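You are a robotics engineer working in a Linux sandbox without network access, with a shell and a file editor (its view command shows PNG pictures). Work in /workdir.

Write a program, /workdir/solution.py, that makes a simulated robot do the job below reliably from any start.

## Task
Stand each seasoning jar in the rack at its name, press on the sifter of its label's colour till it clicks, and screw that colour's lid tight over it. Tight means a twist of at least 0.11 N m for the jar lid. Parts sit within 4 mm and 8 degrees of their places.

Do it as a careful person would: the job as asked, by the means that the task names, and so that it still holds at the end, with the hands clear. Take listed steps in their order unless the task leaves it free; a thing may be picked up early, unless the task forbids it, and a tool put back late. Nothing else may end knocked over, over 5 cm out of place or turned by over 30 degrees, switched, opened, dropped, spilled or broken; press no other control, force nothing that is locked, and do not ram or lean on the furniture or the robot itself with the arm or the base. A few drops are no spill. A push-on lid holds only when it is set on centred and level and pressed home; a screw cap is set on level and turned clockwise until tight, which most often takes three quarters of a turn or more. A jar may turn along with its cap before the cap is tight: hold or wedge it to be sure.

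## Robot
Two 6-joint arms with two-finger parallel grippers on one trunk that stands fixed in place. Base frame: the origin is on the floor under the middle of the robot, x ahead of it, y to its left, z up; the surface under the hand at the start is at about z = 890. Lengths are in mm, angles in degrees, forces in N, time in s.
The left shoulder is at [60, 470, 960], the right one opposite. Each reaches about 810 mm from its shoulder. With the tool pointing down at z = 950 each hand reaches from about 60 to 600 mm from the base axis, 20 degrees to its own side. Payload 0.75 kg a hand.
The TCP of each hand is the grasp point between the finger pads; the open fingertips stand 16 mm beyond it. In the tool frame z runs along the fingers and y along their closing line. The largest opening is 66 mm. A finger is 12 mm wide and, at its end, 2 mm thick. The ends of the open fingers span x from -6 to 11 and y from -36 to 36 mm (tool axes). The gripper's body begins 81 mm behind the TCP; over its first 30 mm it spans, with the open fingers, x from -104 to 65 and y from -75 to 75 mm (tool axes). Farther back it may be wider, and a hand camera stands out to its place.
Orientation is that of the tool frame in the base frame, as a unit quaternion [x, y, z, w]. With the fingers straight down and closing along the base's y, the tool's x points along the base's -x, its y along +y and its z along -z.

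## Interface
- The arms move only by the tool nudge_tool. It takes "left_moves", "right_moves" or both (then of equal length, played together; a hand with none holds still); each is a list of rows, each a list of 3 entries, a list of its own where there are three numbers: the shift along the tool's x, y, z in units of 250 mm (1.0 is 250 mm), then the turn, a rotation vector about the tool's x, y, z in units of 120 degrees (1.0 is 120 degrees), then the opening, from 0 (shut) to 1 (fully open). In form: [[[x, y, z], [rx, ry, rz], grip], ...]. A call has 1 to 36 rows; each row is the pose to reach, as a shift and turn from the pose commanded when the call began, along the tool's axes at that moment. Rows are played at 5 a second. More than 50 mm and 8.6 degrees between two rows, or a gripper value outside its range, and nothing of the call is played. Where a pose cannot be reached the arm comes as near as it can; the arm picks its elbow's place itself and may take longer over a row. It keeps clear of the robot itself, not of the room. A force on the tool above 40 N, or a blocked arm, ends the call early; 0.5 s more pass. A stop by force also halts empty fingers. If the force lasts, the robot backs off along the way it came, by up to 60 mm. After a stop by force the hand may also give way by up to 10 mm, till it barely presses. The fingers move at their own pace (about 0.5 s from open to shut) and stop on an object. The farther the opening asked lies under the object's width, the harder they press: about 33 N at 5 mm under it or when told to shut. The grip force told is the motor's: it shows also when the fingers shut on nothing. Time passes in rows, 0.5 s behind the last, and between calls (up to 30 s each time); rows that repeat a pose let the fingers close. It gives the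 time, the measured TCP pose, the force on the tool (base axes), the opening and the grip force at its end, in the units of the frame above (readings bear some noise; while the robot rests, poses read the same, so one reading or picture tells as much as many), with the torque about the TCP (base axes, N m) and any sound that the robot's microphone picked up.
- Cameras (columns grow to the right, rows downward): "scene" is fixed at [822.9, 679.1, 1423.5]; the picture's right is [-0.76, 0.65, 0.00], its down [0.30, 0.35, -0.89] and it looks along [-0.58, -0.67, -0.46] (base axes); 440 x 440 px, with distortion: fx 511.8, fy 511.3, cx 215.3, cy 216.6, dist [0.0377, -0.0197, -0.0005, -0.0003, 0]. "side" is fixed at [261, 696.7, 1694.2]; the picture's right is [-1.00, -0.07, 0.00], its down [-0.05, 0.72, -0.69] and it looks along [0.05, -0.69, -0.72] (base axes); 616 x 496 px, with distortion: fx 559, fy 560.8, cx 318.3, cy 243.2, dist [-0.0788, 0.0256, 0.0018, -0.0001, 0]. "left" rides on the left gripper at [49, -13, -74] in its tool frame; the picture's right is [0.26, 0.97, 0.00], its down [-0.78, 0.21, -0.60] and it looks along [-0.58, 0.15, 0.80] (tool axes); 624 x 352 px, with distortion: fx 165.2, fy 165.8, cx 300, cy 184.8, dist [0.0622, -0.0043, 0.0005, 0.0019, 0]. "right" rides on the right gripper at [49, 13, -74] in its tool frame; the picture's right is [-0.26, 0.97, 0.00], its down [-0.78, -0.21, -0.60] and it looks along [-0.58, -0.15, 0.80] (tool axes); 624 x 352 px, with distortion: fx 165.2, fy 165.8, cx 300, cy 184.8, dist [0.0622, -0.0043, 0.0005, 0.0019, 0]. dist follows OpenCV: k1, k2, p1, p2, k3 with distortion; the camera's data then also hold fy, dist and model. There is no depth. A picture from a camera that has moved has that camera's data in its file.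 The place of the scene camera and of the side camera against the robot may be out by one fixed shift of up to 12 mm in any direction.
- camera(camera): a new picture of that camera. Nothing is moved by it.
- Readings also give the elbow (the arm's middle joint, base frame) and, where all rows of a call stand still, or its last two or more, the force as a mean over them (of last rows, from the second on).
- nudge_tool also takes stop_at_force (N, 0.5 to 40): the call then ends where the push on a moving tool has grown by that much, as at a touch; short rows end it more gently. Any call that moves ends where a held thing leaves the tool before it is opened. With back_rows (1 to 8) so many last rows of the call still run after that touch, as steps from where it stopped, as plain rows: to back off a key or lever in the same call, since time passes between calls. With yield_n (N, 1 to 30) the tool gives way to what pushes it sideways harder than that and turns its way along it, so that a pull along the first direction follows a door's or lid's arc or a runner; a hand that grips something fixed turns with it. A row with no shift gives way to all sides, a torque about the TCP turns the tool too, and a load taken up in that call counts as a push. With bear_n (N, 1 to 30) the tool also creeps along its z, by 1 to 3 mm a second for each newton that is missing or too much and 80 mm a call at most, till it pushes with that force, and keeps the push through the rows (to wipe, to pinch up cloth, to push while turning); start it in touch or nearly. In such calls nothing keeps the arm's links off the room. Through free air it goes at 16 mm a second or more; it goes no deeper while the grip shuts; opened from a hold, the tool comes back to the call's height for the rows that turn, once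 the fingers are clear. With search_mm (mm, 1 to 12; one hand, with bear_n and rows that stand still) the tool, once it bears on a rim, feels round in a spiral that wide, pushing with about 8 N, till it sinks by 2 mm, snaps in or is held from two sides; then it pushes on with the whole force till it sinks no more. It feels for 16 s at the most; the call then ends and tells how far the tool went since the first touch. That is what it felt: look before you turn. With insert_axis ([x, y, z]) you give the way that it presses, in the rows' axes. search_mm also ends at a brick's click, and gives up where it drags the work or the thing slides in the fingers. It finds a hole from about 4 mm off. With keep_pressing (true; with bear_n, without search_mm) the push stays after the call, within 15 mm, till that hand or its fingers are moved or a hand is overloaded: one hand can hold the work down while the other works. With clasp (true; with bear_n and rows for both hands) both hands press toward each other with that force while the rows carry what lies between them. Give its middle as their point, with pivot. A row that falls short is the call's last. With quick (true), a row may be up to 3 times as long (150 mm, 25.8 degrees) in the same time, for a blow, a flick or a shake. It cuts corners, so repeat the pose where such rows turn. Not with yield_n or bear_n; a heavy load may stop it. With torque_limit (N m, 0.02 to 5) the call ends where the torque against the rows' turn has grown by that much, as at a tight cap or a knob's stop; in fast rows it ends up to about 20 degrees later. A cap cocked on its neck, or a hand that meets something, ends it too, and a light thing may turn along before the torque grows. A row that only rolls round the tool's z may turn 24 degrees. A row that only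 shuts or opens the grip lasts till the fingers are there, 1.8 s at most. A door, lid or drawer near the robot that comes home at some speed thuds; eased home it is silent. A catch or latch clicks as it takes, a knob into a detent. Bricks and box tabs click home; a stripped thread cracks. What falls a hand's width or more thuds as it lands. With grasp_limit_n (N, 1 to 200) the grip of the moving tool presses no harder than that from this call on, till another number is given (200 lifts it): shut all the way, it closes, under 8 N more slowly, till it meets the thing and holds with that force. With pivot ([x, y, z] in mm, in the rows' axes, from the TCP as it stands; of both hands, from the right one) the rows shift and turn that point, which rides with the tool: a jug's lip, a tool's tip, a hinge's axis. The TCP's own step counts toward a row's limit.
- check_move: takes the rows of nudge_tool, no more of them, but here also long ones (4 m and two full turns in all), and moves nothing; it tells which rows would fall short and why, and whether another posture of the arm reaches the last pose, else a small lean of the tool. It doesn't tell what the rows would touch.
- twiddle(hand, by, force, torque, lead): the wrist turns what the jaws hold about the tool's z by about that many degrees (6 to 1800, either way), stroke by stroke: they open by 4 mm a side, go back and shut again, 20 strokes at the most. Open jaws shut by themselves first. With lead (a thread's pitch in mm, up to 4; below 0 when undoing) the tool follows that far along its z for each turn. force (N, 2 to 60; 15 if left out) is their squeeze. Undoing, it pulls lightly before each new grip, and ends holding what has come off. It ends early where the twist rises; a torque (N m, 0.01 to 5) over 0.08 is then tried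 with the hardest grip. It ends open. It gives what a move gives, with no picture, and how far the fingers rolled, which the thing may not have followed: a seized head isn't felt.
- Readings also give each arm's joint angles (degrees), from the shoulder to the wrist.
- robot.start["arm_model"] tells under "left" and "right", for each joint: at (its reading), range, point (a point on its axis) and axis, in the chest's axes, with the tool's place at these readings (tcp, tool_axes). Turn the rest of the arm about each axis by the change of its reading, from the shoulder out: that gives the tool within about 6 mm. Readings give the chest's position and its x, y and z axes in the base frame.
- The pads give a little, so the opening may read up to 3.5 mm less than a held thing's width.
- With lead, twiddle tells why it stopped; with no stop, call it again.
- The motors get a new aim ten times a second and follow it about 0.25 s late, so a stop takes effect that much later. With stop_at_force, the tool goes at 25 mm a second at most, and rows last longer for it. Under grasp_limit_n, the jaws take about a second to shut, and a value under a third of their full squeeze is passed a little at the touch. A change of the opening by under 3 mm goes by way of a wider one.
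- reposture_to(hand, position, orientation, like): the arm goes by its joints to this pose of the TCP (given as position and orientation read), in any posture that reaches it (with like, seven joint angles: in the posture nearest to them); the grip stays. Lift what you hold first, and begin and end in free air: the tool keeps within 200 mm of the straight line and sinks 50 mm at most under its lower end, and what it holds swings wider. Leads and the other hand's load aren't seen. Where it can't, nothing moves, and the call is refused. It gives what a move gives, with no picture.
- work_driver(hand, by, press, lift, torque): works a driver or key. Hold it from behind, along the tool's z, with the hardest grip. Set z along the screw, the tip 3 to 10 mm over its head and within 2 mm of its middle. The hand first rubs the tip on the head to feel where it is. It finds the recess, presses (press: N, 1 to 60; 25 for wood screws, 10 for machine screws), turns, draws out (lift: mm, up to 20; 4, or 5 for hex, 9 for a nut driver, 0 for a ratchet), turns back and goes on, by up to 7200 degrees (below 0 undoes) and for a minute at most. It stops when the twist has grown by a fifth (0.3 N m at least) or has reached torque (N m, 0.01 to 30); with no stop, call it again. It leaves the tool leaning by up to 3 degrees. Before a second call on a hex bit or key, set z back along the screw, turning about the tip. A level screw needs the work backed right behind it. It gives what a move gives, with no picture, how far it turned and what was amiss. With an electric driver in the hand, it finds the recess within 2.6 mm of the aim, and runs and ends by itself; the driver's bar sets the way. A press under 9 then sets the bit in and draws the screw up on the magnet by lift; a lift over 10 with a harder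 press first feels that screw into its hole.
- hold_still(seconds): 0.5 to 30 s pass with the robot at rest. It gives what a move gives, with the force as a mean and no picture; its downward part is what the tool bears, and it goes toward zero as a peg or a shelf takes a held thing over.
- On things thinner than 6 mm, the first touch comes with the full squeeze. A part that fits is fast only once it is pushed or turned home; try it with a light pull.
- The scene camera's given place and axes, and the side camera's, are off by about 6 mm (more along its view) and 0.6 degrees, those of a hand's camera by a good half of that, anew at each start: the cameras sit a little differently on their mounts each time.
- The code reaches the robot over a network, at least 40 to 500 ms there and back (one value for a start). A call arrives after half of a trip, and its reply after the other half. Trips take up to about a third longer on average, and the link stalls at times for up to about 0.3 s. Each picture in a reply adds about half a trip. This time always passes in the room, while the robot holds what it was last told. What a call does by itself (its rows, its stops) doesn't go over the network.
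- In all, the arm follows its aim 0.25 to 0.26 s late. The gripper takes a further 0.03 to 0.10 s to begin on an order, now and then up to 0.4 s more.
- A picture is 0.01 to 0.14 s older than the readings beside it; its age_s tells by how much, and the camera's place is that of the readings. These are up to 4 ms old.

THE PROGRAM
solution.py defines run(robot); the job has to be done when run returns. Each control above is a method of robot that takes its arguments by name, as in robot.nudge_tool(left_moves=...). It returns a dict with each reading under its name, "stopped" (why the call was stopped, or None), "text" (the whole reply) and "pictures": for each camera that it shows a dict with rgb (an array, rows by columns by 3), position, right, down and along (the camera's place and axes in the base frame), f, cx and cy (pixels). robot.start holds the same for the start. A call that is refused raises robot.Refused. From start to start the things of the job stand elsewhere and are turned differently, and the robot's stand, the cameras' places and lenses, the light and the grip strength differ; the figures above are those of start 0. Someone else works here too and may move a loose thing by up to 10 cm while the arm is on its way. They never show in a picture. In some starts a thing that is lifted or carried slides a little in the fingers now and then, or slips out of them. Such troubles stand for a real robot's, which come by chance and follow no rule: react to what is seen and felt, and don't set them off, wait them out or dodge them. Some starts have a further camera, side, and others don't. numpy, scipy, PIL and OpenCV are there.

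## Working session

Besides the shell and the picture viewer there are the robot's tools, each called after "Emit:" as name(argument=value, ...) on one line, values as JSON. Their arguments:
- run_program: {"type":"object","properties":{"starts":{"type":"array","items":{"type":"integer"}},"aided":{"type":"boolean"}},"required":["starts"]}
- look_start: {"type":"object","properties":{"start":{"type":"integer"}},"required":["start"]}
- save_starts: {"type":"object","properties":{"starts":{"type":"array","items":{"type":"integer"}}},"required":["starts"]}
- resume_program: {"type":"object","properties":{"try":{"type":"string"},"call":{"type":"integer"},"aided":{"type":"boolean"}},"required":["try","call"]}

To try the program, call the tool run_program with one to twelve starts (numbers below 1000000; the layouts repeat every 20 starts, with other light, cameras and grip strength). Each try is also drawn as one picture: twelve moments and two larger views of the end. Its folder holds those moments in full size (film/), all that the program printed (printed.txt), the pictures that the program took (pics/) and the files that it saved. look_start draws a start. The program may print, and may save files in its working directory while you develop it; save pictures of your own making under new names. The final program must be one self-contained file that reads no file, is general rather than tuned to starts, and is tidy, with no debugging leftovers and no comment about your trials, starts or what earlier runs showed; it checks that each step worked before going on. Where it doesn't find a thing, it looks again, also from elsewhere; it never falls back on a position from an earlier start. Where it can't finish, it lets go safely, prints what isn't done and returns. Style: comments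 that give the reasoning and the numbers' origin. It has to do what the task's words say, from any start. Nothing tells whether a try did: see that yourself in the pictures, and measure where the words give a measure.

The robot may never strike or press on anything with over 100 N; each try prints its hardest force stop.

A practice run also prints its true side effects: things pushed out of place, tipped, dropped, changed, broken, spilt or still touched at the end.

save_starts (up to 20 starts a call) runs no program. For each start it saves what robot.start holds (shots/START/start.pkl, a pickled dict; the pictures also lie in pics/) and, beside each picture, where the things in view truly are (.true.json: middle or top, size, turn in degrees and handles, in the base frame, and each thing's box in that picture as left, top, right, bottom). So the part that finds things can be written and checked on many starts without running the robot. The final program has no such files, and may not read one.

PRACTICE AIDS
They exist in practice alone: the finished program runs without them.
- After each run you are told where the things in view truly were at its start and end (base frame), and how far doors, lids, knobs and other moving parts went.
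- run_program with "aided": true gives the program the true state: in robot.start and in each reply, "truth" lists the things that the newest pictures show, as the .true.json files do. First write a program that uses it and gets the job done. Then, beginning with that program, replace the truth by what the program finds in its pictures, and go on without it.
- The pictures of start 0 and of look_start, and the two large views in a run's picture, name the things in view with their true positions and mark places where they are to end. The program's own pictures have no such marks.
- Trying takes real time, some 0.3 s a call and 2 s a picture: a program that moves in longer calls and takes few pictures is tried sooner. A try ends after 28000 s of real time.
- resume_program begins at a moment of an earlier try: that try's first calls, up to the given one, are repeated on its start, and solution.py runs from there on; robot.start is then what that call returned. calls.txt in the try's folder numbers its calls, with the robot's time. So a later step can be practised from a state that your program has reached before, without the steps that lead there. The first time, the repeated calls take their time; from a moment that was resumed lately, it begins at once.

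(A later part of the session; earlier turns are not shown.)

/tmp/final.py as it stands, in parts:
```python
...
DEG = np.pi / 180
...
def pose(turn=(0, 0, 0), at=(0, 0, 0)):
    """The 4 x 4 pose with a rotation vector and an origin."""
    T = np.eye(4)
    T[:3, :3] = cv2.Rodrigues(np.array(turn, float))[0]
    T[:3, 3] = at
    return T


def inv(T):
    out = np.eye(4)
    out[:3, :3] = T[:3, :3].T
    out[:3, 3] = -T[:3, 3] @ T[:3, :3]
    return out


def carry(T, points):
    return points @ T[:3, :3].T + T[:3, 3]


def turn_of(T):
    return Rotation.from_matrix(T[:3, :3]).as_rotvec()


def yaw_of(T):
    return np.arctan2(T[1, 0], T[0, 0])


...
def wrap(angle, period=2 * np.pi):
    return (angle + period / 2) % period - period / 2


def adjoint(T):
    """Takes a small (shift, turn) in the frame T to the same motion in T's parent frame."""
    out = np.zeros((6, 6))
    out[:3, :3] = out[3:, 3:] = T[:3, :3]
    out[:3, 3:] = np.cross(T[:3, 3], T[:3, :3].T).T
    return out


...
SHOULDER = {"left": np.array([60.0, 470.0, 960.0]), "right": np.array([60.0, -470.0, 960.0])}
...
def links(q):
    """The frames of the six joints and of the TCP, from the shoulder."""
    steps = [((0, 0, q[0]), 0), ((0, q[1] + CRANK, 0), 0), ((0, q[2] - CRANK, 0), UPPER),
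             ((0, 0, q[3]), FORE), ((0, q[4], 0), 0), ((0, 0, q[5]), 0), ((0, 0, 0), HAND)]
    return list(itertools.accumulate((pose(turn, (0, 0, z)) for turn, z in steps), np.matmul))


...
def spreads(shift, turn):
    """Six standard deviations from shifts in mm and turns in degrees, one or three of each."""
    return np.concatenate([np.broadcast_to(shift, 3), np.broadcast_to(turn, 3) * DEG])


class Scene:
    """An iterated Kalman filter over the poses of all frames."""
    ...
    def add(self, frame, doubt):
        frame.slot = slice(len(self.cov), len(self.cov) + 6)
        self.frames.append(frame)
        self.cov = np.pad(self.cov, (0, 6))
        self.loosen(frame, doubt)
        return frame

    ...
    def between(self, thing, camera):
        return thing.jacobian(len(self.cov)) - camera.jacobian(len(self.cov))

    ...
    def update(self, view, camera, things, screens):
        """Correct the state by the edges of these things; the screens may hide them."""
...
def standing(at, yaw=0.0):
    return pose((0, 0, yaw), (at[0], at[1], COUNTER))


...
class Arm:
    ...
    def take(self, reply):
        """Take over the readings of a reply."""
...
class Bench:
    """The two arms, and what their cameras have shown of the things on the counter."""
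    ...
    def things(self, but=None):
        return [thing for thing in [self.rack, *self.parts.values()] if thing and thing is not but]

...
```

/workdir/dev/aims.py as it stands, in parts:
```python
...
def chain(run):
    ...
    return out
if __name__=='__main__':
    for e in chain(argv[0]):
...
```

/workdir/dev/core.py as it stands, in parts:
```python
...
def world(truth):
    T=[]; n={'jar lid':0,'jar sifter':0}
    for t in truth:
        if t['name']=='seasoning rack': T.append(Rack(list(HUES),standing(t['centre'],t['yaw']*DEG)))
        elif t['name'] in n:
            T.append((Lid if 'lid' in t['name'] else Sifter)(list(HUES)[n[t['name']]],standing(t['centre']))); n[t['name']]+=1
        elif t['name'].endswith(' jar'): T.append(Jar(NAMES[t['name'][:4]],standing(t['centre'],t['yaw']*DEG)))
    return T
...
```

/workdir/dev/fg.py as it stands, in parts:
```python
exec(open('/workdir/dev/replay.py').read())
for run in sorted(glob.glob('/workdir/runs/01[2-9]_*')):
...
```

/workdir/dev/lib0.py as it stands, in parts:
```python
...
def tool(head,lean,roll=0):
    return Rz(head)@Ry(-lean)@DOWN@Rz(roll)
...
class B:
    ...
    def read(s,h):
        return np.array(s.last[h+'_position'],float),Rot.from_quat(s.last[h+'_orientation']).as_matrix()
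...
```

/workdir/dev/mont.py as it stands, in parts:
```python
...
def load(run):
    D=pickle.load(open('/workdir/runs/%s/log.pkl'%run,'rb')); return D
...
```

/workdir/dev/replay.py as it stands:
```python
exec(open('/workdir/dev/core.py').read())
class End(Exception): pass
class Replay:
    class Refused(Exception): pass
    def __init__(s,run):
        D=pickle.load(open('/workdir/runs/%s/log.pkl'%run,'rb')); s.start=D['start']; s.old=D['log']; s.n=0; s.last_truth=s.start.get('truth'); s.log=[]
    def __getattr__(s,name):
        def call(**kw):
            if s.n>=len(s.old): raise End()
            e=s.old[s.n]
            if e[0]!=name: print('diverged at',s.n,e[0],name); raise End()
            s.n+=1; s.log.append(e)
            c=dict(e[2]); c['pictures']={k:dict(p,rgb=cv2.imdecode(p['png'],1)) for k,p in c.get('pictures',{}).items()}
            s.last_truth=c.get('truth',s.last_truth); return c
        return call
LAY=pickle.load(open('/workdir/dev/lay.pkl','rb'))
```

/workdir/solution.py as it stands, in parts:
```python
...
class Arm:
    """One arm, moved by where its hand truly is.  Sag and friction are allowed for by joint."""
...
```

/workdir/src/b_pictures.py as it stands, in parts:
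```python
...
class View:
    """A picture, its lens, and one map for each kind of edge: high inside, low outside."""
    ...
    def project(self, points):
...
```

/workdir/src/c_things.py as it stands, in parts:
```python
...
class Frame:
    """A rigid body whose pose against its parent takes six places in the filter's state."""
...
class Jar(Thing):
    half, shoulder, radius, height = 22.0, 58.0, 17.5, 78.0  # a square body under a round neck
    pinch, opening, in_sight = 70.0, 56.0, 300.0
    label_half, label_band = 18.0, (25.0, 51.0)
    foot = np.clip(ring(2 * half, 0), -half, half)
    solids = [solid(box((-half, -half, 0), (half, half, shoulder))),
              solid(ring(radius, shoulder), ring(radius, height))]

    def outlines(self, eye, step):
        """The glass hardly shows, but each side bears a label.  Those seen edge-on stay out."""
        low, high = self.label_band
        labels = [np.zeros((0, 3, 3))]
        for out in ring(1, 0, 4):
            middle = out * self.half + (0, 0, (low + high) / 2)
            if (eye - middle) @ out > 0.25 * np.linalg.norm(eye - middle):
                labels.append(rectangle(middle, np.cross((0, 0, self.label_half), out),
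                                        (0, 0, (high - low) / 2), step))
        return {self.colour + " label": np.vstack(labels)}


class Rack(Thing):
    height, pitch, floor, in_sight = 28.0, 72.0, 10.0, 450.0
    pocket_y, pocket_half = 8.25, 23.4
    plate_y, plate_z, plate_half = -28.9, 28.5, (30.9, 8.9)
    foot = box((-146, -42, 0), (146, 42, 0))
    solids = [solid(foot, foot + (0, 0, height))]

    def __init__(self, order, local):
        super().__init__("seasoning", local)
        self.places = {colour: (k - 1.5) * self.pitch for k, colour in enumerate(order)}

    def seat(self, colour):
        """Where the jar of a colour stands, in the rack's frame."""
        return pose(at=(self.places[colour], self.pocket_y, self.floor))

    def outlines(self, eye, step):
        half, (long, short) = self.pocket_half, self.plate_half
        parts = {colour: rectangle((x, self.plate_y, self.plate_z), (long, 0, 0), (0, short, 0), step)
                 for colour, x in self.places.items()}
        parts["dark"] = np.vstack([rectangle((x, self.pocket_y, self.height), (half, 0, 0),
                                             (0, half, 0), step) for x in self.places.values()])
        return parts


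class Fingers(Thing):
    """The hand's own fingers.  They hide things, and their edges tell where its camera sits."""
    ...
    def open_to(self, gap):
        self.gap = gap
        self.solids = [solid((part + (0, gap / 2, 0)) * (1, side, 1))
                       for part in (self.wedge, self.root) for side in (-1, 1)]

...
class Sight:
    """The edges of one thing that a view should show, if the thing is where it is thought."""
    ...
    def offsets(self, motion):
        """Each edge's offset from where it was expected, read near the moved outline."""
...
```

```bash
cd /workdir; for r in 120 121 123 125; do echo $r $(grep -E "=====|line_up" runs/013_start$r/trace.txt | awk '/=====/{printf " %s-%s:",substr($3,1,1),substr($4,1,1)} /line_up/{printf "|"}'); done
cat > /tmp/a.py <<'E'
import sys,re; __name__='x'
sys.argv=['x']
exec(open('/workdir/dev/aims.py').read())
for r in (120,121,123,125,126):
    run='013_start%d'%r; C={e['n']:e for e in chain(run)}
    for l in open('runs/%s/trace.txt'%run):
        if ' dip ' in l:
            e=C[int(l.split()[0])]; q1=e['q']; q0=q1-e['dq']; qs=q0.copy(); qs[1]=q1[1]
            tip=lambda q: carry(links(q)[-1],np.array([0,0,30.]))
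            d=tip(q1)-tip(qs); rad=tip(q1)[:2]/np.hypot(*tip(q1)[:2])
            print(r,e['side'][0],l.split()[2],'dz %.1f'%(tip(q1)-tip(q0))[2],'rad %.1f tan %.1f'%(d[:2]@rad,np.cross(np.r_[rad,0],d)[2]),'dq',(e['dq']/DEG).round(2),'gap',e['gap'])
E
python3 /tmp/a.py | head -90
```

```text
120 r-b: r-b:| r-g:| r-y:| r-r: r-r:|| p-b:| p-g:| p-y:| p-r:| s-y:| s-g:| s-r:| s-b:|
121 r-b: r-b:| r-g:|| r-y:||| r-r: r-r: r-r: r-r: r-r: p-b:| p-g:| p-y:| s-g:| s-y:| s-b:|
123 r-b:| r-g:| r-y:||| r-r:| p-b:| p-g:| p-y:| p-r:| s-y:| s-r:| s-g:| s-b:|
125 r-b:| r-g:| r-y:| r-r:| p-b:| p-g:| p-y:| p-r:| s-g:| s-b:| s-y:| s-r:|
120 r 14.2 dz -13.8 rad 0.2 tan -0.4 dq [-0.    1.45  0.01 -0.13 -0.07 -0.  ] gap 35.7
120 l 12.3 dz -9.7 rad -1.0 tan -0.7 dq [-0.09  0.79 -0.05  0.2   0.37 -0.01] gap 35.7
120 l 14.4 dz -13.9 rad 0.4 tan 0.2 dq [-0.02  1.31  0.11  0.13 -0.21 -0.04] gap 35.7
120 l 13.6 dz -7.7 rad 0.5 tan -0.1 dq [ 0.05  0.89 -0.1  -0.18 -0.01  0.01] gap 35.6
120 l 13.4 dz -13.6 rad -0.8 tan -0.0 dq [-0.01  1.32  0.15  0.03  0.05 -0.39] gap 35.6
120 r 7.8 dz -4.7 rad 0.5 tan -0.1 dq [-0.01  0.5   0.03 -0.02 -0.17  0.16] gap 34.9
120 r 9.8 dz -10.7 rad 1.0 tan -0.7 dq [ 0.    1.09 -0.03 -0.21 -0.23  0.39] gap 34.8
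120 l 7.4 dz -5.8 rad 0.5 tan -0.2 dq [-0.01  0.48  0.19 -0.01 -0.32 -0.19] gap 34.7
120 l 8.6 dz -6.0 rad 1.1 tan -0.6 dq [-0.02  0.72 -0.09 -0.1  -0.2   0.1 ] gap 34.6
120 r 24.1 dz -20.3 rad -0.7 tan 0.2 dq [ 0.05  1.61  0.29 -0.11 -0.1   0.19] gap 44.7
120 r 23.2 dz -19.1 rad 0.7 tan -0.1 dq [-0.03  1.87 -0.    0.04 -0.18 -0.03] gap 44.6
120 l 22.1 dz -19.4 rad 0.6 tan -0.2 dq [ 0.01  2.19 -0.22 -0.08  0.09 -0.09] gap 44.8
120 r 24.3 dz -21.2 rad 1.2 tan 0.2 dq [ 0.06  2.3  -0.02 -0.11 -0.31  0.11] gap 44.3
121 r 12.9 dz -9.5 rad 0.5 tan -1.2 dq [-0.02  1.   -0.06 -0.31 -0.05 -0.01] gap 36.2
121 l 15.7 dz -9.9 rad -0.1 tan -0.6 dq [-0.11  0.78  0.12  0.2  -0.1   0.1 ] gap 35.7
121 l 14.9 dz -18.2 rad -1.7 tan -0.1 dq [-0.    1.25  0.4   0.01  0.1  -0.02] gap 35.7
121 l 13.5 dz -6.9 rad -0.2 tan 0.2 dq [-0.02  0.61  0.02  0.13  0.02 -0.03] gap 35.6
121 l 12.8 dz -7.8 rad -1.0 tan -0.2 dq [-0.01  0.6   0.13  0.02  0.17 -0.  ] gap 35.6
121 l 12.1 dz -13.5 rad -1.1 tan 0.1 dq [-0.01  1.16  0.05  0.09  0.25  0.21] gap 35.6
121 r 8.4 dz -4.1 rad 1.6 tan -0.1 dq [-0.01  0.49 -0.02 -0.   -0.42 -0.  ] gap 34.7
121 r 8.5 dz -5.5 rad 2.4 tan 0.1 dq [ 0.01  0.9  -0.6  -0.   -0.08 -0.41] gap 34.9
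121 l 7.4 dz -4.6 rad 0.5 tan -0.2 dq [-0.02  0.5  -0.11  0.01 -0.02  0.31] gap 35.1
121 r 21.9 dz -19.4 rad 0.1 tan 0.4 dq [-0.02  1.75 -0.07  0.18  0.04  0.01] gap 44.7
121 r 21.7 dz -18.9 rad 0.6 tan -0.5 dq [ 0.01  1.63 -0.11 -0.18 -0.12 -0.09] gap 44.5
121 r 21.7 dz -19.6 rad -0.5 tan 0.3 dq [-0.    1.68  0.39  0.09 -0.29  0.01] gap 44.4
123 r 13.4 dz -13.9 rad 0.6 tan 0.5 dq [ 0.04  1.59 -0.06  0.16 -0.07 -0.12] gap 35.7
123 l 14.7 dz -13.7 rad 0.4 tan -0.2 dq [-0.02  1.14  0.07  0.   -0.2  -0.07] gap 35.8
123 l 13.7 dz -7.1 rad -1.0 tan -0.2 dq [ 0.    0.61 -0.01 -0.07  0.29 -0.09] gap 36.2
123 l 16.6 dz -11.0 rad -0.6 tan 0.2 dq [-0.02  0.84  0.28  0.12 -0.09 -0.  ] gap 36.2
123 l 12.2 dz -8.8 rad 0.2 tan 0.2 dq [ 0.02  0.78  0.05  0.01 -0.1   0.3 ] gap 35.8
123 l 12.6 dz -8.5 rad 0.7 tan -0.3 dq [-0.01  0.73  0.3  -0.1  -0.52  0.01] gap 35.4
123 r 8.7 dz -6.9 rad 0.5 tan -0.0 dq [ 0.01  0.78 -0.02 -0.04 -0.11 -0.02] gap 34.6
123 r 7.7 dz -5.7 rad 1.0 tan -0.5 dq [ 0.01  0.81 -0.41 -0.16  0.17  0.34] gap 34.7
123 r 9.2 dz -6.7 rad 0.1 tan -0.0 dq [ 0.03  0.43  0.39 -0.09 -0.41 -0.05] gap 34.8
123 l 8.2 dz -5.5 rad 0.8 tan 0.6 dq [-0.    0.51  0.18  0.19 -0.43 -0.4 ] gap 34.8
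123 r 22.8 dz -17.1 rad -0.3 tan 0.4 dq [-0.03  1.31  0.5   0.2  -0.39  0.01] gap 44.6
123 r 22.8 dz -20.3 rad 0.2 tan -0.6 dq [ 0.01  1.33  0.85 -0.19 -0.86  0.49] gap 44.7
123 r 22.6 dz -17.6 rad 1.3 tan -0.3 dq [ 0.02  1.81 -0.01 -0.14 -0.33  0.47] gap 44.6
123 r 23.5 dz -19.6 rad 0.4 tan 0.0 dq [ 0.04  1.99  0.3  -0.09 -0.47 -0.52] gap 44.7
125 r 15.1 dz -10.5 rad -0.7 tan 0.0 dq [-0.    0.83  0.1   0.01  0.11  0.02] gap 35.9
125 l 16.0 dz -13.3 rad 0.5 tan -0.8 dq [-0.07  1.13  0.03 -0.01 -0.19 -0.02] gap 35.9
125 l 12.7 dz -9.8 rad 0.9 tan -0.5 dq [ 0.    0.9   0.07 -0.16 -0.33  0.01] gap 35.8
125 l 11.8 dz -11.0 rad 0.0 tan -0.0 dq [-0.01  0.77  0.61  0.02 -0.68 -0.08] gap 35.5
125 r 8.7 dz -4.0 rad 0.3 tan -0.6 dq [-0.02  0.32  0.08 -0.1  -0.17 -0.03] gap 34.6
125 l 7.2 dz -10.0 rad 1.3 tan -0.5 dq [-0.01  0.92  0.   -0.13 -0.4  -0.03] gap 34.6
125 l 9.6 dz -5.6 rad 2.1 tan -1.3 dq [ 0.01  0.81 -0.42 -0.39 -0.21 -0.01] gap 34.8
125 l 8.2 dz -6.6 rad 1.7 tan 0.3 dq [ 0.    0.7   0.01  0.08 -0.49  0.07] gap 34.5
125 r 23.3 dz -21.3 rad -0.8 tan -0.0 dq [ 0.01  1.56  0.22 -0.08  0.05  0.29] gap 44.2
125 r 23.8 dz -18.8 rad 1.1 tan 0.2 dq [ 0.03  1.72 -0.02 -0.01 -0.32  0.07] gap 44.9
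125 l 20.6 dz -17.7 rad -1.0 tan -0.4 dq [-0.07  1.39  0.33  0.09 -0.05  0.  ] gap 44.4
125 l 22.1 dz -19.0 rad 1.6 tan 0.3 dq [ 0.07  1.94 -0.05 -0.13 -0.38 -0.02] gap 44.5
126 l 12.7 dz -4.3 rad -0.0 tan -0.3 dq [ 0.04  0.24  0.3  -0.33 -0.32  0.26] gap 35.9
126 l 12.7 dz -7.2 rad -0.8 tan 0.5 dq [-0.03  0.5   0.07  0.36  0.19 -0.63] gap 35.9
126 l 13.2 dz -7.4 rad -0.8 tan -0.8 dq [-0.06  0.55 -0.01 -0.02  0.28 -0.02] gap 35.9
126 l 14.7 dz -14.1 rad -0.2 tan 0.6 dq [0.   1.14 0.04 0.21 0.03 0.01] gap 35.9
126 l 12.3 dz -6.7 rad -0.4 tan -0.5 dq [-0.01  0.55  0.1  -0.12  0.02  0.51] gap 36.0
126 l 13.0 dz -7.3 rad -1.0 tan -0.5 dq [ 0.    0.7  -0.16 -0.1   0.44  0.01] gap 36.0
126 l 15.6 dz -10.2 rad 0.7 tan 0.1 dq [ 0.02  0.77  0.42 -0.12 -0.61 -0.01] gap 36.0
126 l 14.0 dz -4.7 rad 0.2 tan 0.5 dq [ 0.    0.29  0.31  0.11 -0.37 -0.  ] gap 36.0
126 l 13.4 dz -14.8 rad 1.5 tan -0.8 dq [-0.06  1.43 -0.01 -0.1  -0.41  0.02] gap 36.4
126 l 14.6 dz -15.2 rad 0.0 tan 0.8 dq [ 0.05  1.51  0.    0.08 -0.01 -0.19] gap 36.0
126 l 13.8 dz -10.0 rad 0.7 tan 0.1 dq [ 0.03  1.08  0.08  0.01 -0.28 -0.  ] gap 35.8
126 l 14.7 dz -11.6 rad 0.5 tan 0.5 dq [-0.    1.28  0.05  0.19 -0.17 -0.19] gap 35.8
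126 r 9.3 dz -12.1 rad 1.0 tan 0.3 dq [-0.13  1.18  0.32  0.43 -0.65 -0.21] gap 34.9
126 l 6.8 dz -3.5 rad 0.3 tan -0.1 dq [ 0.02  0.34 -0.   -0.09 -0.08  0.03] gap 35.1
126 l 7.8 dz -11.9 rad 1.3 tan -0.2 dq [ 0.06 -1.83  5.9  -0.21 -3.38  0.12] gap 34.9
126 l 8.1 dz -6.6 rad -0.5 tan -0.3 dq [ 0.    0.47  0.25 -0.1  -0.12 -0.01] gap 39.1
126 l 9.2 dz -8.1 rad -0.5 tan 0.8 dq [ 0.04  0.56  0.33  0.1  -0.23  0.01] gap 39.1
126 l 7.8 dz -4.5 rad -1.0 tan 0.2 dq [ 0.01  0.08  0.6   0.01 -0.37 -0.  ] gap 38.7
126 l 7.2 dz -4.7 rad -0.1 tan 0.3 dq [ 0.02  0.39  0.07  0.01 -0.04 -0.08] gap 38.7
126 l 9.1 dz -4.3 rad -0.1 tan 0.7 dq [ 0.01  0.43 -0.02  0.18  0.04 -0.  ] gap 34.8
126 l 6.5 dz -3.0 rad 0.3 tan 0.1 dq [ 0.01  0.28  0.06  0.01 -0.14 -0.  ] gap 34.6
126 l 11.9 dz -11.3 rad 1.0 tan 0.2 dq [ 0.02  1.57 -0.8  -0.    0.33  0.08] gap 34.6
126 l 6.8 dz -4.8 rad -1.4 tan 0.4 dq [ 0.02 -1.89  4.73 -0.   -2.06 -0.21] gap 34.6
126 l 6.9 dz -3.4 rad -2.1 tan 0.1 dq [0.01 0.2  0.08 0.02 0.49 0.02] gap 34.8
126 l 7.1 dz -3.8 rad -2.5 tan 0.1 dq [ 0.01  0.28  0.12  0.01  0.54 -0.04] gap 34.8
126 l 9.9 dz -9.6 rad -1.4 tan 0.6 dq [ 0.04  0.98 -0.03  0.05  0.37  0.01] gap 34.8
126 l 19.2 dz -17.8 rad 1.0 tan 0.3 dq [ 0.04  1.4   0.81 -0.01 -0.69 -0.01] gap 34.7
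126 l 9.0 dz -1.1 rad 0.9 tan -0.5 dq [ 0.01  0.2  -0.08 -0.19 -0.16 -0.01] gap 35.1
126 l 8.2 dz -3.5 rad 0.6 tan -0.1 dq [ 0.02  0.08  0.52 -0.07 -0.57 -0.02] gap 35.1
126 l 8.7 dz -5.8 rad 1.6 tan -0.3 dq [ 0.03  0.74 -0.05 -0.19 -0.38 -0.09] gap 34.6
126 r 22.5 dz -17.3 rad 0.4 tan 0.1 dq [ 0.01  1.5   0.1  -0.02 -0.2  -0.02] gap 45.0
126 r 22.8 dz -21.1 rad -0.5 tan -0.4 dq [ 0.04  1.97  0.53 -0.22 -0.5   0.18] gap 44.6
126 l 23.4 dz -20.3 rad 1.3 tan 1.1 dq [ 0.08  2.31 -0.07  0.09 -0.28  0.08] gap 44.7
```

```bash
cd /workdir; cat > dev/align.py <<'E'
import sys; __name__='x'; runs=sys.argv[1:]
exec(open('/workdir/dev/aims.py').read())
rows={}
for run in runs:
    D=pickle.load(open('runs/%s/log.pkl'%run,'rb')); L=D['log']; step=None; last=None
    def truth(n):
        d={}
        for e in L[:n]:
            if 'truth' in e[2]: t=e[2]['truth']
        return t
    for l in open('runs/%s/trace.txt'%run):
        w=l.split()
        if w[1]=='=====': step,col=w[2],w[3]
        if w[1]=='look': last=int(w[0]); side={'l':'left','r':'right'}[w[2]]; ll=l
        if w[1]=='dip' and last:
            T=truth(last); jn={'red':'chilli','yellow':'sesame','green':'seaweed','blue':'sea salt'}[col]+' jar'
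            jar=[t for t in T if t['name']==jn]; last=None
            if not jar: continue
            j=np.array(jar[0]['centre'])
            if step=='rack_jar':
                rk=[t for t in D['start']['truth']+T if t['name']=='seasoning rack'][-1]; R=standing(rk['centre'],rk['yaw']*DEG)
                S=[carry(R,np.array([(k-1.5)*72,8.25,0])) for k in range(4)]; g=min(S,key=lambda s:np.linalg.norm((s-j)[:2])); p=j
            else:
                P=[np.array(t['centre']) for t in T if t['name']==('jar lid' if step=='screw_lid' else 'jar sifter')]
                p=min(P,key=lambda s:np.linalg.norm((s-j)[:2])); g=j
            rad=(g-SHOULDER[side])[:2]; rad/=np.linalg.norm(rad); d=(p-g)[:2]
            e=(d@rad,(rad[0]*d[1]-rad[1]*d[0])*(1 if side=='left' else -1))
            if np.hypot(*e)<6: rows.setdefault(step,[]).append(e); 
            if step=='press_sifter': print(run[-3:],side[0],col,w[0],'rad %.1f tan %.1f'%e,'->',l.split('z')[-1].split(' F')[0])
for k,v in rows.items(): print(k,len(v),np.mean(v,0),np.std(v,0))
E
python3 dev/align.py 013_start120 013_start121 013_start123 013_start125 013_start126
```

```text
120 r blue 206 rad -1.4 tan 0.1 -> 982.0 y-14.0 t1
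120 r green 235 rad -1.4 tan -1.5 -> 980.0 y-4.0 t2
120 l yellow 258 rad 0.0 tan 0.0 -> 981.0 y37.0 t1
120 l red 281 rad 0.0 tan 0.0 -> 982.0 y-76.0 t1
121 r blue 273 rad -1.4 tan 0.1 -> 983.0 y-153.0 t1
121 r green 295 rad -0.7 tan -0.7 -> 982.0 y104.0 t1
121 l yellow 322 rad -1.4 tan 1.5 -> 982.0 y-84.0 t1
123 r blue 254 rad -2.0 tan 0.9 -> 982.0 y157.0 t1
123 r green 289 rad -1.4 tan 0.0 -> 983.0 y-78.0 t4
123 r yellow 315 rad -1.5 tan 1.3 -> 983.0 y-125.0 t1
123 l red 340 rad -2.8 tan 0.0 -> 982.0 y-80.0 t1
125 r blue 196 rad -0.8 tan -0.6 -> 984.0 y72.0 t1
125 l green 228 rad -1.4 tan 0.1 -> 977.0 y-167.0 t2
125 l yellow 269 rad -0.6 tan 0.8 -> 984.0 y-59.0 t2
125 l red 298 rad -1.4 tan 0.3 -> 981.0 y-137.0 t1
126 r red 407 rad -0.7 tan -0.7 -> 977.0 y34.0 t2
126 l yellow 441 rad -2.8 tan -0.4 -> 983.0 y-75.0 t1
126 l yellow 478 rad -3.0 tan 1.0 -> 977.0 y-82.0 t3
126 l yellow 589 rad -36.8 tan 2.5 -> 998.0 y-149.0 t92
126 l yellow 602 rad -37.0 tan 3.8 -> 999.0 y-150.0 t92
126 l yellow 620 rad -36.8 tan 2.4 -> 1001.0 y-148.0 t91
126 l yellow 636 rad -37.0 tan 3.9 -> 1000.0 y-149.0 t91
126 l green 707 rad -3.6 tan 0.5 -> 985.0 y-103.0 t2
126 l green 732 rad -5.6 tan -1.7 -> 982.0 y-103.0 t16
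126 l green 765 rad -5.0 tan 0.4 -> 980.0 y-104.0 t15
126 l green 797 rad -4.8 tan -2.4 -> 982.0 y-104.0 t13
126 l green 846 rad -1.5 tan 1.3 -> 984.0 y-100.0 t2
126 l green 874 rad -2.8 tan -0.2 -> 982.0 y-106.0 t17
126 l green 897 rad -2.8 tan -0.2 -> 980.0 y-107.0 t15
126 l green 934 rad -7.8 tan 0.3 -> 982.0 y-107.0 t15
126 l green 968 rad -2.8 tan -0.2 -> 988.0 y-115.0 t2
126 l green 999 rad -2.9 tan 1.2 -> 985.0 y-114.0 t2
126 l blue 1039 rad -4.2 tan 0.2 -> 983.0 y-164.0 t1
rack_jar 33 [-0.67  0.02] [1.31 0.73]
press_sifter 28 [-2.17  0.04] [1.46 0.9 ]
screw_lid 18 [-1.14 -0.11] [0.92 0.67]
```

```bash
cd /workdir; ls runs/013_start126 runs/013_start126/.. | head -30; grep -n "black" src/*.py | cut -c1-160
```

```text
runs/013_start126:
calls.txt
film
film.png
log.pkl
pics
printed.txt
solution.py
trace.txt

runs/013_start126/..:
002_start6
003_start0
004_start0
005_start5
005_start6
006_start1
006_start2
007_start0
008_start0
009_start0
010_start0
011_start0
012_start100
012_start101
012_start102
012_start103
012_start104
012_start105
013_start120
src/b_pictures.py:35:        self.maps = {"dark": -0.4 * np.log(rgb[..., 2] + 0.05), "black": -np.clip(value, 0.35, 0.75)}
src/c_things.py:139:        super().__init__("black", np.eye(4))
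src/c_things.py:160:        return {"black": both[~covered]}
src/c_things.py:237:        offset += 0.2 * np.isin(self.names, ("dark", "black"))  # bright ground eats into dark shapes
```

```bash
cd /workdir; cat > dev/rp.py <<'E'
# replay a run with its own solution.py; exec this, add hooks, then call go()
import sys,pickle; argv=sys.argv[1:]; RUN=argv[0]
exec(compile(open('/workdir/runs/%s/solution.py'%RUN).read(),'sol','exec'))
_s=open('/workdir/dev/core.py').read(); exec(_s[_s.index('def tcp'):])
_s=open('/workdir/dev/replay.py').read(); exec(_s[_s.index('class End'):])
r=Replay(RUN)
def go():
    try: run(r)
    except End: pass
E
cat > /tmp/a.py <<'E'
exec(open('/workdir/dev/rp.py').read())
_dip=Arm.dip; J=[]
_init=Bench.__init__
def init(s,r): _init(s,r); J.append(s)
Bench.__init__=init
def dip(s,*a,**k):
    job=J[0]; rad=s.tool.world()[:2,3]-SHOULDER[s.side][:2]; rad/=np.linalg.norm(rad); sg=1 if s.side=='left' else -1
    out=[]
    for t in job.things():
        if t.seen>.4 and t.shown>.1:
            n={'Jar':{'red':'chilli','yellow':'sesame','green':'seaweed','blue':'sea salt','seasoning':''}[t.colour]+' jar','Lid':'jar lid','Sifter':'jar sifter','Rack':'seasoning rack'}[type(t).__name__]
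            c=carry(t.world(),np.array([0,0,t.height/2])); L=[u for u in r.last_truth if u['name']==n]
            if not L: continue
            u=min(L,key=lambda u:np.linalg.norm(c-u['centre'])); d=c-u['centre']
            out.append('%s%s%s(%.1f %.1f %.1f)'%('*' if t is s.load else '',t.colour[0],type(t).__name__[0],d[:2]@rad,sg*(rad[0]*d[1]-rad[1]*d[0]),d[2]))
    if isinstance(s.load,Sifter): print(len(r.log),s.side[0],*out,'jerr',(s.joints.error/DEG).round(1)[1:5])
    return _dip(s,*a,**k)
Arm.dip=dip
go()
E
for r in 126 123; do python3 /tmp/a.py 013_start$r > /tmp/o$r.txt & done; wait; cat /tmp/o126.txt /tmp/o123.txt | cut -c1-260
```

```text
259 rack_jar yellow: the yellow jar does not go into its pocket
diverged at 290 nudge_tool camera
cpu 38
diverged at 217 camera nudge_tool
cpu 33
```

```bash
cd /workdir; cat > dev/replay.py <<'E'
exec(open('/workdir/dev/core.py').read())
class End(Exception): pass
class Replay:
    class Refused(Exception): pass
    def __init__(s,run):
        D=pickle.load(open('/workdir/runs/%s/log.pkl'%run,'rb')); s.start=D['start']; s.old=D['log']; s.n=0; s.last_truth=s.start.get('truth'); s.log=[]; s.arms={}; s.last=None; s.slips=0
        _i=Arm.__init__
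        def init(a,*x): _i(a,*x); s.arms[a.side]=a
        Arm.__init__=init
    def pop(s):
        if s.n>=len(s.old): raise End()
        e=s.old[s.n]; s.n+=1; s.log.append(e)
        c=dict(e[2]); c['pictures']={k:dict(p,rgb=cv2.imdecode(p['png'],1)) for k,p in c.get('pictures',{}).items()}
        s.last_truth=c.get('truth',s.last_truth)
        if e[0]!='camera': s.last=c
        return c
    def __getattr__(s,name):
        def call(**kw):
            if s.n>=len(s.old): raise End()
            while name=='camera' and s.old[s.n][0]!=name:
                k=s.old[s.n][1]; s.slips+=1; s.arms['left' if 'left_moves' in k else 'right'].take(s.pop())
                if s.n>=len(s.old): raise End()
            if s.old[s.n][0]!=name:
                s.slips+=1
                if s.slips>400: print('lost'); raise End()
                return dict(s.last,heard=None)
            if name=='camera' and s.old[s.n][1]['camera']!=kw['camera']: print('diverged',s.n); raise End()
            return s.pop()
        return call
LAY=pickle.load(open('/workdir/dev/lay.pkl','rb'))
E
export OMP_NUM_THREADS=1 OPENBLAS_NUM_THREADS=1; for r in 126 123; do python3 /tmp/a.py 013_start$r > /tmp/o$r.txt & done; wait; cat /tmp/o126.txt /tmp/o123.txt | cut -c1-260
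```

```text
259 rack_jar yellow: the yellow jar does not go into its pocket
406 r gS(2.2 -2.5 -0.5) bS(0.7 -3.1 -0.5) rJ(3.0 -3.4 -0.0) *rS(3.6 -2.5 -0.2) yS(0.3 -4.3 -0.5) yJ(2.5 -3.5 0.1) yL(3.7 -1.7 -0.5) jerr [ 0.2 -0.4 -0.6 -2.7]
440 l sR(-4.0 1.5 0.0) gS(-2.8 1.8 -0.5) rJ(-3.8 2.4 -0.1) gL(-1.2 1.7 -0.5) *yS(-2.3 2.4 -0.7) yJ(-3.8 2.0 0.0) gJ(-4.2 1.1 -0.1) yL(-2.2 3.4 -0.5) rL(-1.0 2.9 -0.5) bL(-1.0 3.7 -0.5) jerr [-1.1  0.3  1.   0.5]
477 l sR(-3.6 1.7 0.0) gS(-2.5 2.0 -0.5) gL(-0.9 1.9 -0.5) *yS(-1.3 2.2 -0.7) jerr [-0.9  0.1  1.   0.7]
494 press_sifter yellow: the yellow sifter is not where it was thought to be
534 press_sifter yellow: the fingers missed the yellow sifter
588 l sR(-3.5 1.7 0.0) gS(-2.3 2.0 -0.5) rJ(-3.3 2.5 -0.1) gL(-0.7 1.9 -0.5) *yS(17.7 4.0 -17.4) yL(-1.8 3.5 -0.5) rL(-0.6 3.1 -0.5) jerr [-1.  -0.1  1.1  0.8]
601 l sR(-3.4 1.7 0.0) gS(-2.3 2.0 -0.5) rJ(-4.1 3.2 -0.1) gL(-0.7 1.9 -0.5) *yS(18.1 3.9 -17.3) yL(-1.7 3.6 -0.5) rL(-0.5 3.1 -0.5) jerr [-1.  -0.1  1.1  0.8]
619 l sR(-3.4 1.7 0.0) gS(-2.3 2.0 -0.5) rJ(-3.3 2.6 -0.1) gL(-0.7 1.9 -0.5) *yS(19.0 4.7 -18.7) yL(-1.7 3.6 -0.5) rL(-0.5 3.1 -0.5) jerr [-1.  -0.1  1.1  0.8]
635 l sR(-3.4 1.7 0.0) gS(-2.3 2.0 -0.5) rJ(-4.1 3.2 -0.1) gL(-0.7 2.0 -0.5) *yS(18.4 3.3 -18.3) yL(-1.7 3.6 -0.5) rL(-0.5 3.2 -0.5) jerr [-1.  -0.1  1.1  0.8]
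641 press_sifter yellow: the yellow sifter does not click
655 press_sifter yellow: the yellow sifter is not where it was thought to be
679 press_sifter yellow: the yellow sifter is not where it was thought to be
Not done: the yellow jar has no sifter; any later step on it is left out.
706 l sR(-1.1 2.1 -0.0) *gS(-0.3 2.4 -1.5) rJ(-1.6 3.5 -0.1) gL(1.5 2.0 -0.5) bJ(-1.9 1.3 0.0) gJ(-2.7 2.9 -0.1) yL(0.6 3.7 -0.5) jerr [-1.1  0.   0.9  0.7]
731 l sR(-1.1 2.1 -0.0) *gS(1.7 3.4 0.9) bS(-0.4 2.2 -0.5) gL(1.4 2.0 -0.5) bJ(-1.9 1.3 0.0) gJ(-2.0 2.1 -0.1) jerr [-1.   0.   1.   0.7]
764 l sR(-1.1 2.2 -0.0) *gS(0.8 3.0 0.3) bS(-0.4 2.2 -0.5) gL(1.4 2.1 -0.5) jerr [-1.   0.1  1.   0.7]
796 l sR(-1.1 2.4 -0.0) *gS(1.6 4.8 -0.9) bS(-0.4 2.3 -0.5) jerr [-0.8  0.   0.9  0.9]
802 press_sifter green: the green sifter does not click
845 l sR(-0.7 2.5 -0.0) *gS(1.2 2.6 -0.8) rJ(-1.1 3.9 -0.1) gL(1.9 2.5 -0.5) bJ(-1.5 1.7 0.0) gJ(0.6 3.4 -0.2) yL(1.1 4.1 -0.5) jerr [-0.9 -0.1  1.   0.7]
873 l sR(-0.7 2.6 -0.0) *gS(1.2 3.6 0.4) bS(0.1 2.5 -0.5) gL(1.8 2.6 -0.5) jerr [-0.8 -0.1  1.   0.6]
896 l sR(-0.7 2.6 -0.0) *gS(0.8 3.3 0.2) bS(0.1 2.5 -0.5) gL(1.8 2.6 -0.5) jerr [-0.8 -0.1  1.   0.6]
933 l sR(-0.7 2.8 -0.0) *gS(1.6 3.9 -0.5) bS(0.0 2.5 -0.5) gL(1.8 2.8 -0.5) jerr [-0.7 -0.   0.9  0.7]
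939 press_sifter green: the green sifter does not click
967 l sR(-0.4 2.8 -0.0) *gS(1.0 3.3 -0.7) gL(2.1 2.8 -0.5) gJ(-0.6 3.5 -0.2) yL(1.4 4.4 -0.5) jerr [-0.8 -0.1  1.   0.6]
998 l sR(-0.4 2.8 -0.0) *gS(0.3 2.2 -0.6) bS(0.3 2.6 -0.5) gL(2.0 2.8 -0.5) jerr [-0.7 -0.1  1.   0.6]
1038 l sR(-0.2 2.9 -0.0) *bS(0.8 2.3 -0.7) bJ(-1.1 2.1 0.0) gJ(-1.0 2.8 -0.2) jerr [-0.7 -0.1  1.   0.7]
cpu 69
253 r sR(10.8 0.1 0.0) rS(11.1 1.3 -0.5) *bS(13.3 0.4 -0.8) yS(10.5 -0.2 -0.5) gJ(12.2 -0.0 -0.0) bJ(11.5 0.6 0.0) yL(13.6 1.0 -0.5) jerr [ 0.7 -0.7  0.  -1.7]
288 r sR(10.5 1.3 0.0) bS(11.9 2.0 -0.2) yS(10.3 1.0 -0.5) gJ(11.8 1.3 -0.1) *gS(13.3 0.9 -0.9) yJ(10.8 1.2 0.1) yL(13.1 2.4 -0.5) jerr [ 0.6 -0.6  0.1 -1.7]
314 r sR(10.3 2.1 0.0) *yS(11.9 1.1 -0.3) rJ(10.6 1.3 -0.1) gS(11.5 2.3 -0.4) yJ(10.6 2.0 0.1) jerr [ 0.6 -0.5  0.2 -1.7]
339 l sR(1.6 10.2 0.0) *rS(2.3 10.5 -0.4) rJ(0.7 10.5 -0.1) yJ(0.8 11.3 0.0) gL(2.6 11.7 -0.5) jerr [-0.1 -0.3 -1.8 -2.4]
cpu 32
```

```bash
cd /workdir; cat > dev/snap.py <<'E'
exec(open('/workdir/dev/rp.py').read())
OUT=[]; _l=Bench.look
def look(s,a):
    _l(s,a)
    if not a.calibrated: return
    n=len(r.log); th=[]
    for t in s.things():
        nm={'Jar':{'red':'chilli','yellow':'sesame','green':'seaweed','blue':'sea salt','seasoning':''}[t.colour]+' jar','Lid':'jar lid','Sifter':'jar sifter','Rack':'seasoning rack'}[type(t).__name__]
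        c=carry(t.world(),np.array([0,0,t.height/2])); L=[u for u in r.last_truth if u['name']==nm]
        u=min(L,key=lambda u:np.linalg.norm(c-u['centre'])) if L else None
        if u and np.linalg.norm(c-u['centre'])>20: u=None
        th.append(dict(kind=type(t).__name__,colour=t.colour,T=t.world(),held=t is a.load,parent=None if t.parent is None else type(t.parent).__name__,seen=t.seen,shown=t.shown,true=u,order=list(getattr(t,'places',[]))))
    OUT.append(dict(run=RUN,n=n,side=a.side,cam=a.camera.world(),tool=a.tool.world(),gap=a.fingers.gap,things=th,pic=r.log[-1][2]['pictures'][a.side]))
Bench.look=look
go(); pickle.dump(OUT,open('/tmp/snap_%s.pkl'%RUN,'wb')); print(RUN,len(OUT),r.slips)
E
export OMP_NUM_THREADS=1 OPENBLAS_NUM_THREADS=1; for r in 120 121 123 125 126; do echo 013_start$r; done | xargs -P2 -n1 python3 dev/snap.py | grep start; python3 -c "
import pickle
S=pickle.load(open('/tmp/snap_013_start123.pkl','rb'))
for t in S[70]['things']: print(t['true'])"
```

```text
013_start121 151 0
013_start120 162 0
013_start123 160 0
013_start125 171 0
013_start126 311 0
{'name': 'seasoning rack', 'centre': [457.0, -38.0, 904.0], 'size': [292.0, 84.0, 28.0], 'yaw': -90.0, 'tilt': 0, 'foot_top_z': [890.0, 918.0]}
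{'name': 'jar sifter', 'centre': [370.0, -80.0, 896.0], 'size': [36.0, 36.0, 11.0], 'yaw': -92.0, 'tilt': 0, 'foot_top_z': [890.0, 901.0]}
{'name': 'jar sifter', 'centre': [352.0, -8.0, 896.0], 'size': [36.0, 36.0, 11.0], 'yaw': 171.0, 'tilt': 0, 'foot_top_z': [890.0, 901.0]}
{'name': 'jar sifter', 'centre': [364.0, 80.0, 896.0], 'size': [36.0, 36.0, 11.0], 'yaw': -115.0, 'tilt': 0, 'foot_top_z': [890.0, 901.0]}
{'name': 'seaweed jar', 'centre': [464.0, -74.0, 939.0], 'size': [44.0, 44.0, 78.0], 'yaw': 90.0, 'tilt': 0, 'foot_top_z': [900.0, 978.0]}
{'name': 'chilli jar', 'centre': [463.0, 70.0, 953.0], 'size': [44.0, 44.0, 78.0], 'yaw': -89.0, 'tilt': 0, 'foot_top_z': [914.0, 992.0]}
{'name': 'jar sifter', 'centre': [353.0, -146.0, 896.0], 'size': [36.0, 36.0, 11.0], 'yaw': -79.0, 'tilt': 0, 'foot_top_z': [890.0, 901.0]}
{'name': 'sesame jar', 'centre': [464.0, -2.0, 939.0], 'size': [44.0, 44.0, 78.0], 'yaw': 90.0, 'tilt': 0, 'foot_top_z': [900.0, 978.0]}
{'name': 'sea salt jar', 'centre': [467.0, -145.0, 939.0], 'size': [44.0, 44.0, 78.0], 'yaw': -89.0, 'tilt': 0, 'foot_top_z': [900.0, 978.0]}
{'name': 'jar lid', 'centre': [501.0, -237.0, 904.0], 'size': [46.0, 46.0, 27.0], 'yaw': 34.0, 'tilt': 0, 'foot_top_z': [890.0, 917.0]}
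{'name': 'jar lid', 'centre': [412.0, -339.0, 904.0], 'size': [46.0, 46.0, 27.0], 'yaw': 147.0, 'tilt': 0, 'foot_top_z': [890.0, 917.0]}
{'name': 'jar lid', 'centre': [408.0, -235.0, 904.0], 'size': [46.0, 46.0, 27.0], 'yaw': 110.0, 'tilt': 0, 'foot_top_z': [890.0, 917.0]}
{'name': 'jar lid', 'centre': [477.0, -452.0, 904.0], 'size': [46.0, 46.0, 27.0], 'yaw': -146.0, 'tilt': 0, 'foot_top_z': [890.0, 917.0]}
```

```bash
cd /workdir; cat > dev/cal2.py <<'E'
import sys; argv=sys.argv[1:]
exec(open('/workdir/dev/core.py').read())
def setp(cls,attr,i,d):
    v=getattr(cls,attr)
    if i is None: setattr(cls,attr,v+d)
    else: v=list(v); v[i]+=d; setattr(cls,attr,tuple(v))
PAR=[(Sifter,'rim',None),(Sifter,'band',0),(Sifter,'band',1),(Lid,'rim',None),(Lid,'band',0),(Lid,'band',1),
     (Jar,'half',None),(Jar,'label_half',None),(Jar,'label_band',0),(Jar,'label_band',1),
     (Rack,'plate_y',None),(Rack,'plate_z',None),(Rack,'plate_half',0),(Rack,'plate_half',1),(Rack,'pocket_y',None),(Rack,'pocket_half',None),(Rack,'height',None)]
BIAS=['sifter px','lid px','label px','plate px','dark px','f %']
NP=len(PAR)+len(BIAS)
def build(S):
    p=dict(S['pic'],rgb=cv2.imdecode(S['pic']['png'],1)); view=View(p); sc=Scene(); things=[];screens=[]; A=[];B=[]
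    for t in S['things']:
        cls=globals()[t['kind']]; o=cls(t['order'] if cls is Rack else t['colour'],t['T'].copy()); o.info=t; screens.append(o); u=t['true']
        if u and (u.get('tilt',0)<20):
            mid=pose(at=(0,0,o.height/2)); c=np.array(u['centre']); T=t['T']@mid
            if not t['held']:
                yaw=yaw_of(T)+(wrap(u['yaw']*DEG-yaw_of(T),np.pi/2) if cls in(Jar,Rack) else 0); T=pose((0,0,yaw),T[:3,3])
                if t['parent'] is None: c[2]=890+o.height/2
            if t['seen']>.5 and t['shown']>.1: A.append(T[:3,3].copy()); B.append(c); things.append(o)
            T[:3,3]=c; o.local=T@inv(mid)
        else: o.loose=True
    if len(things)<2: return
    sh=np.mean(np.array(B)-A,0); sh[2]=0
    for o in screens:
        if hasattr(o,'loose'): o.local=pose(at=sh)@o.local
    cam=sc.add(Frame(None,pose(at=sh)@S['cam']),spreads(2,1))
    fg=Fingers(Frame(cam,inv(S['cam'])@S['tool'])); fg.open_to(S['gap'])
    for o in things:
        t=o.info; sq=isinstance(o,(Jar,Rack)); sc.add(o,np.zeros(6))
        d=spreads(.3,(1.5,1.5,1.5*sq)) if t['held'] else spreads((.3,.3,.02 if t['parent'] in(None,'Rack') else .3),(.01,.01,.3*sq) if t['parent'] in(None,'Rack') else (.5,.5,0))
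        M=adjoint(pose(at=(0,0,o.height/2))); sc.cov[o.slot,o.slot]=M@np.diag(d**2)@M.T
    return view,sc,cam,things,screens+[fg]
def one(S):
    b=build(S)
    if not b: return
    view,sc,cam,things,screens=b; prior=sc.cov.copy(); start=[f.local.copy() for f in sc.frames]
    sc.update(view,cam,things,screens)
    so=np.concatenate([np.r_[(inv(a)@f.local)[:3,3],turn_of(inv(a)@f.local)] for a,f in zip(start,sc.frames)])
    R=[];P=[];Y=[];W=[];tag=[]
    for o in things:
        if o.seen<.5: continue
        s=Sight(view,o,screens)
        if not s.share: continue
        off,clean=s.offsets(np.zeros(6)); ok=clean&(np.abs(off)<1.2); px=view.project(s.points); Q=np.zeros((len(off),NP))
        for k,(cls,a,i) in enumerate(PAR):
            if isinstance(o,cls):
                setp(cls,a,i,1e-4); s2=Sight(view,o,screens); setp(cls,a,i,-1e-4)
                if len(s2.points)!=len(px): ok[:]=False; break
                Q[:,k]=((view.project(s2.points)-px)*s.normals).sum(1)/1e-4
        k0=len(PAR)
        if isinstance(o,Rack): Q[:,k0+4]=s.names=='dark'; Q[:,k0+3]=s.names!='dark'
        else: Q[:,k0+[Sifter,Lid,Jar].index(type(o))]=1
        Q[:,-1]=((px-view.centre)*s.normals).sum(1)*.01
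        w=s.weights*ok; w=w/max(1.5,w.sum()/25)/(.3**2+.15**2*(s.rows[:,:3]**2).sum(1))/(1+(off/.7)**2)**2
        R.append(s.rows@sc.between(o,cam)); P.append(Q); Y.append(off); W.append(w)
    if len(R)<2: return
    R=np.vstack(R);P=np.vstack(P);Y=np.concatenate(Y)+R@so;W=np.concatenate(W)
    G=np.linalg.solve(np.eye(len(so))+prior@(R.T@(R*W[:,None])),prior); RP=R.T@(P*W[:,None]); RY=R.T@(W*Y)
    return dict(run=S['run'],n=S['n'],H=P.T@(P*W[:,None])-RP.T@G@RP,g=P.T@(W*Y)-RP.T@G@RY,held=[t['kind'] for t in S['things'] if t['held']])
NAMESP=['%s.%s%s'%(c.__name__,a,'' if i is None else i) for c,a,i in PAR]+BIAS
if __name__=='__main__':
    for run in argv:
        O=[o for o in (one(S) for S in pickle.load(open('/tmp/snap_%s.pkl'%run,'rb'))) if o]
        pickle.dump(O,open('/tmp/cal_%s.pkl'%run,'wb')); print(run,len(O))
E
export OMP_NUM_THREADS=1 OPENBLAS_NUM_THREADS=1; for r in 120 121 123 125 126; do echo 013_start$r; done | xargs -P2 -n1 python3 dev/cal2.py
cat > dev/cal2s.py <<'E'
import sys; __name__='x'
exec(open('/workdir/dev/cal2.py').read())
O={r:pickle.load(open('/tmp/cal_%s.pkl'%r,'rb')) for r in argv}
def solve(L,fix=()):
    H=sum(o['H'] for o in L)+np.diag([1e9 if n in fix else 4 for n in NAMESP]); return np.linalg.solve(H,sum(o['g'] for o in L)),np.sqrt(np.diag(np.linalg.inv(H)))
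al=sum(O.values(),[])
X=[solve(al)[0],solve(al)[1],solve(al,['f %'])[0],solve(al,BIAS)[0]]+[solve(L,['f %'])[0] for L in O.values()]
print('%-18s'%'','   all     sd  no-f no-px',*['%6s'%r[-3:] for r in O])
for k,n in enumerate(NAMESP): print('%-18s'%n,*['%6.2f'%x[k] for x in X])
E
python3 dev/cal2s.py 013_start120 013_start121 013_start123 013_start125 013_start126
```

```text
013_start121 146
013_start120 157
013_start123 147
013_start125 165
013_start126 293
                      all     sd  no-f no-px    120    121    123    125    126
Sifter.rim          -0.08   0.01  -0.08  -0.10  -0.12  -0.09  -0.12  -0.12  -0.02
Sifter.band0         0.13   0.07   0.14   0.18   0.06   0.03   0.11   0.13   0.09
Sifter.band1         0.28   0.07   0.29   0.29   0.24   0.21   0.29   0.18   0.23
Lid.rim             -0.10   0.01  -0.10  -0.13  -0.09  -0.09  -0.09  -0.03  -0.16
Lid.band0            0.09   0.07   0.10   0.16   0.11   0.04  -0.17   0.04   0.14
Lid.band1            0.31   0.07   0.32   0.32   0.29   0.24   0.08   0.25   0.40
Jar.half             0.15   0.01   0.15   0.16   0.14   0.14   0.18   0.15   0.18
Jar.label_half      -0.26   0.01  -0.26  -0.16  -0.23  -0.24  -0.20  -0.29  -0.27
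Jar.label_band0      0.15   0.07   0.16   0.08   0.14   0.14   0.11   0.03   0.13
Jar.label_band1      0.02   0.07   0.03   0.16   0.06  -0.03   0.05  -0.14  -0.00
Rack.plate_y        -0.06   0.02  -0.06  -0.06  -0.29  -0.13  -0.37   0.31   0.03
Rack.plate_z         0.03   0.07   0.04   0.06  -0.02   0.06  -0.05  -0.10   0.06
Rack.plate_half0    -0.01   0.01  -0.01   0.06  -0.01  -0.03   0.02  -0.02  -0.05
Rack.plate_half1     0.00   0.01   0.00   0.06   0.00   0.00   0.03   0.01  -0.02
Rack.pocket_y       -0.12   0.02  -0.12  -0.12  -0.42  -0.29  -0.52   0.18   0.10
Rack.pocket_half     0.02   0.01   0.02  -0.01   0.04  -0.00   0.01   0.01  -0.02
Rack.height         -0.14   0.07  -0.13  -0.10  -0.06  -0.05  -0.10  -0.22  -0.05
sifter px           -0.03   0.01  -0.03  -0.00  -0.00  -0.07  -0.02   0.04  -0.05
lid px              -0.04   0.01  -0.04  -0.00  -0.05  -0.05  -0.05  -0.08  -0.02
label px             0.11   0.01   0.11   0.00   0.08   0.11   0.06   0.13   0.12
plate px             0.10   0.01   0.10   0.00   0.09   0.07   0.04   0.10   0.16
dark px             -0.05   0.01  -0.05  -0.00  -0.06  -0.07  -0.02  -0.02   0.01
f %                  0.02   0.02   0.00   0.00   0.00  -0.00  -0.00   0.00  -0.00
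```

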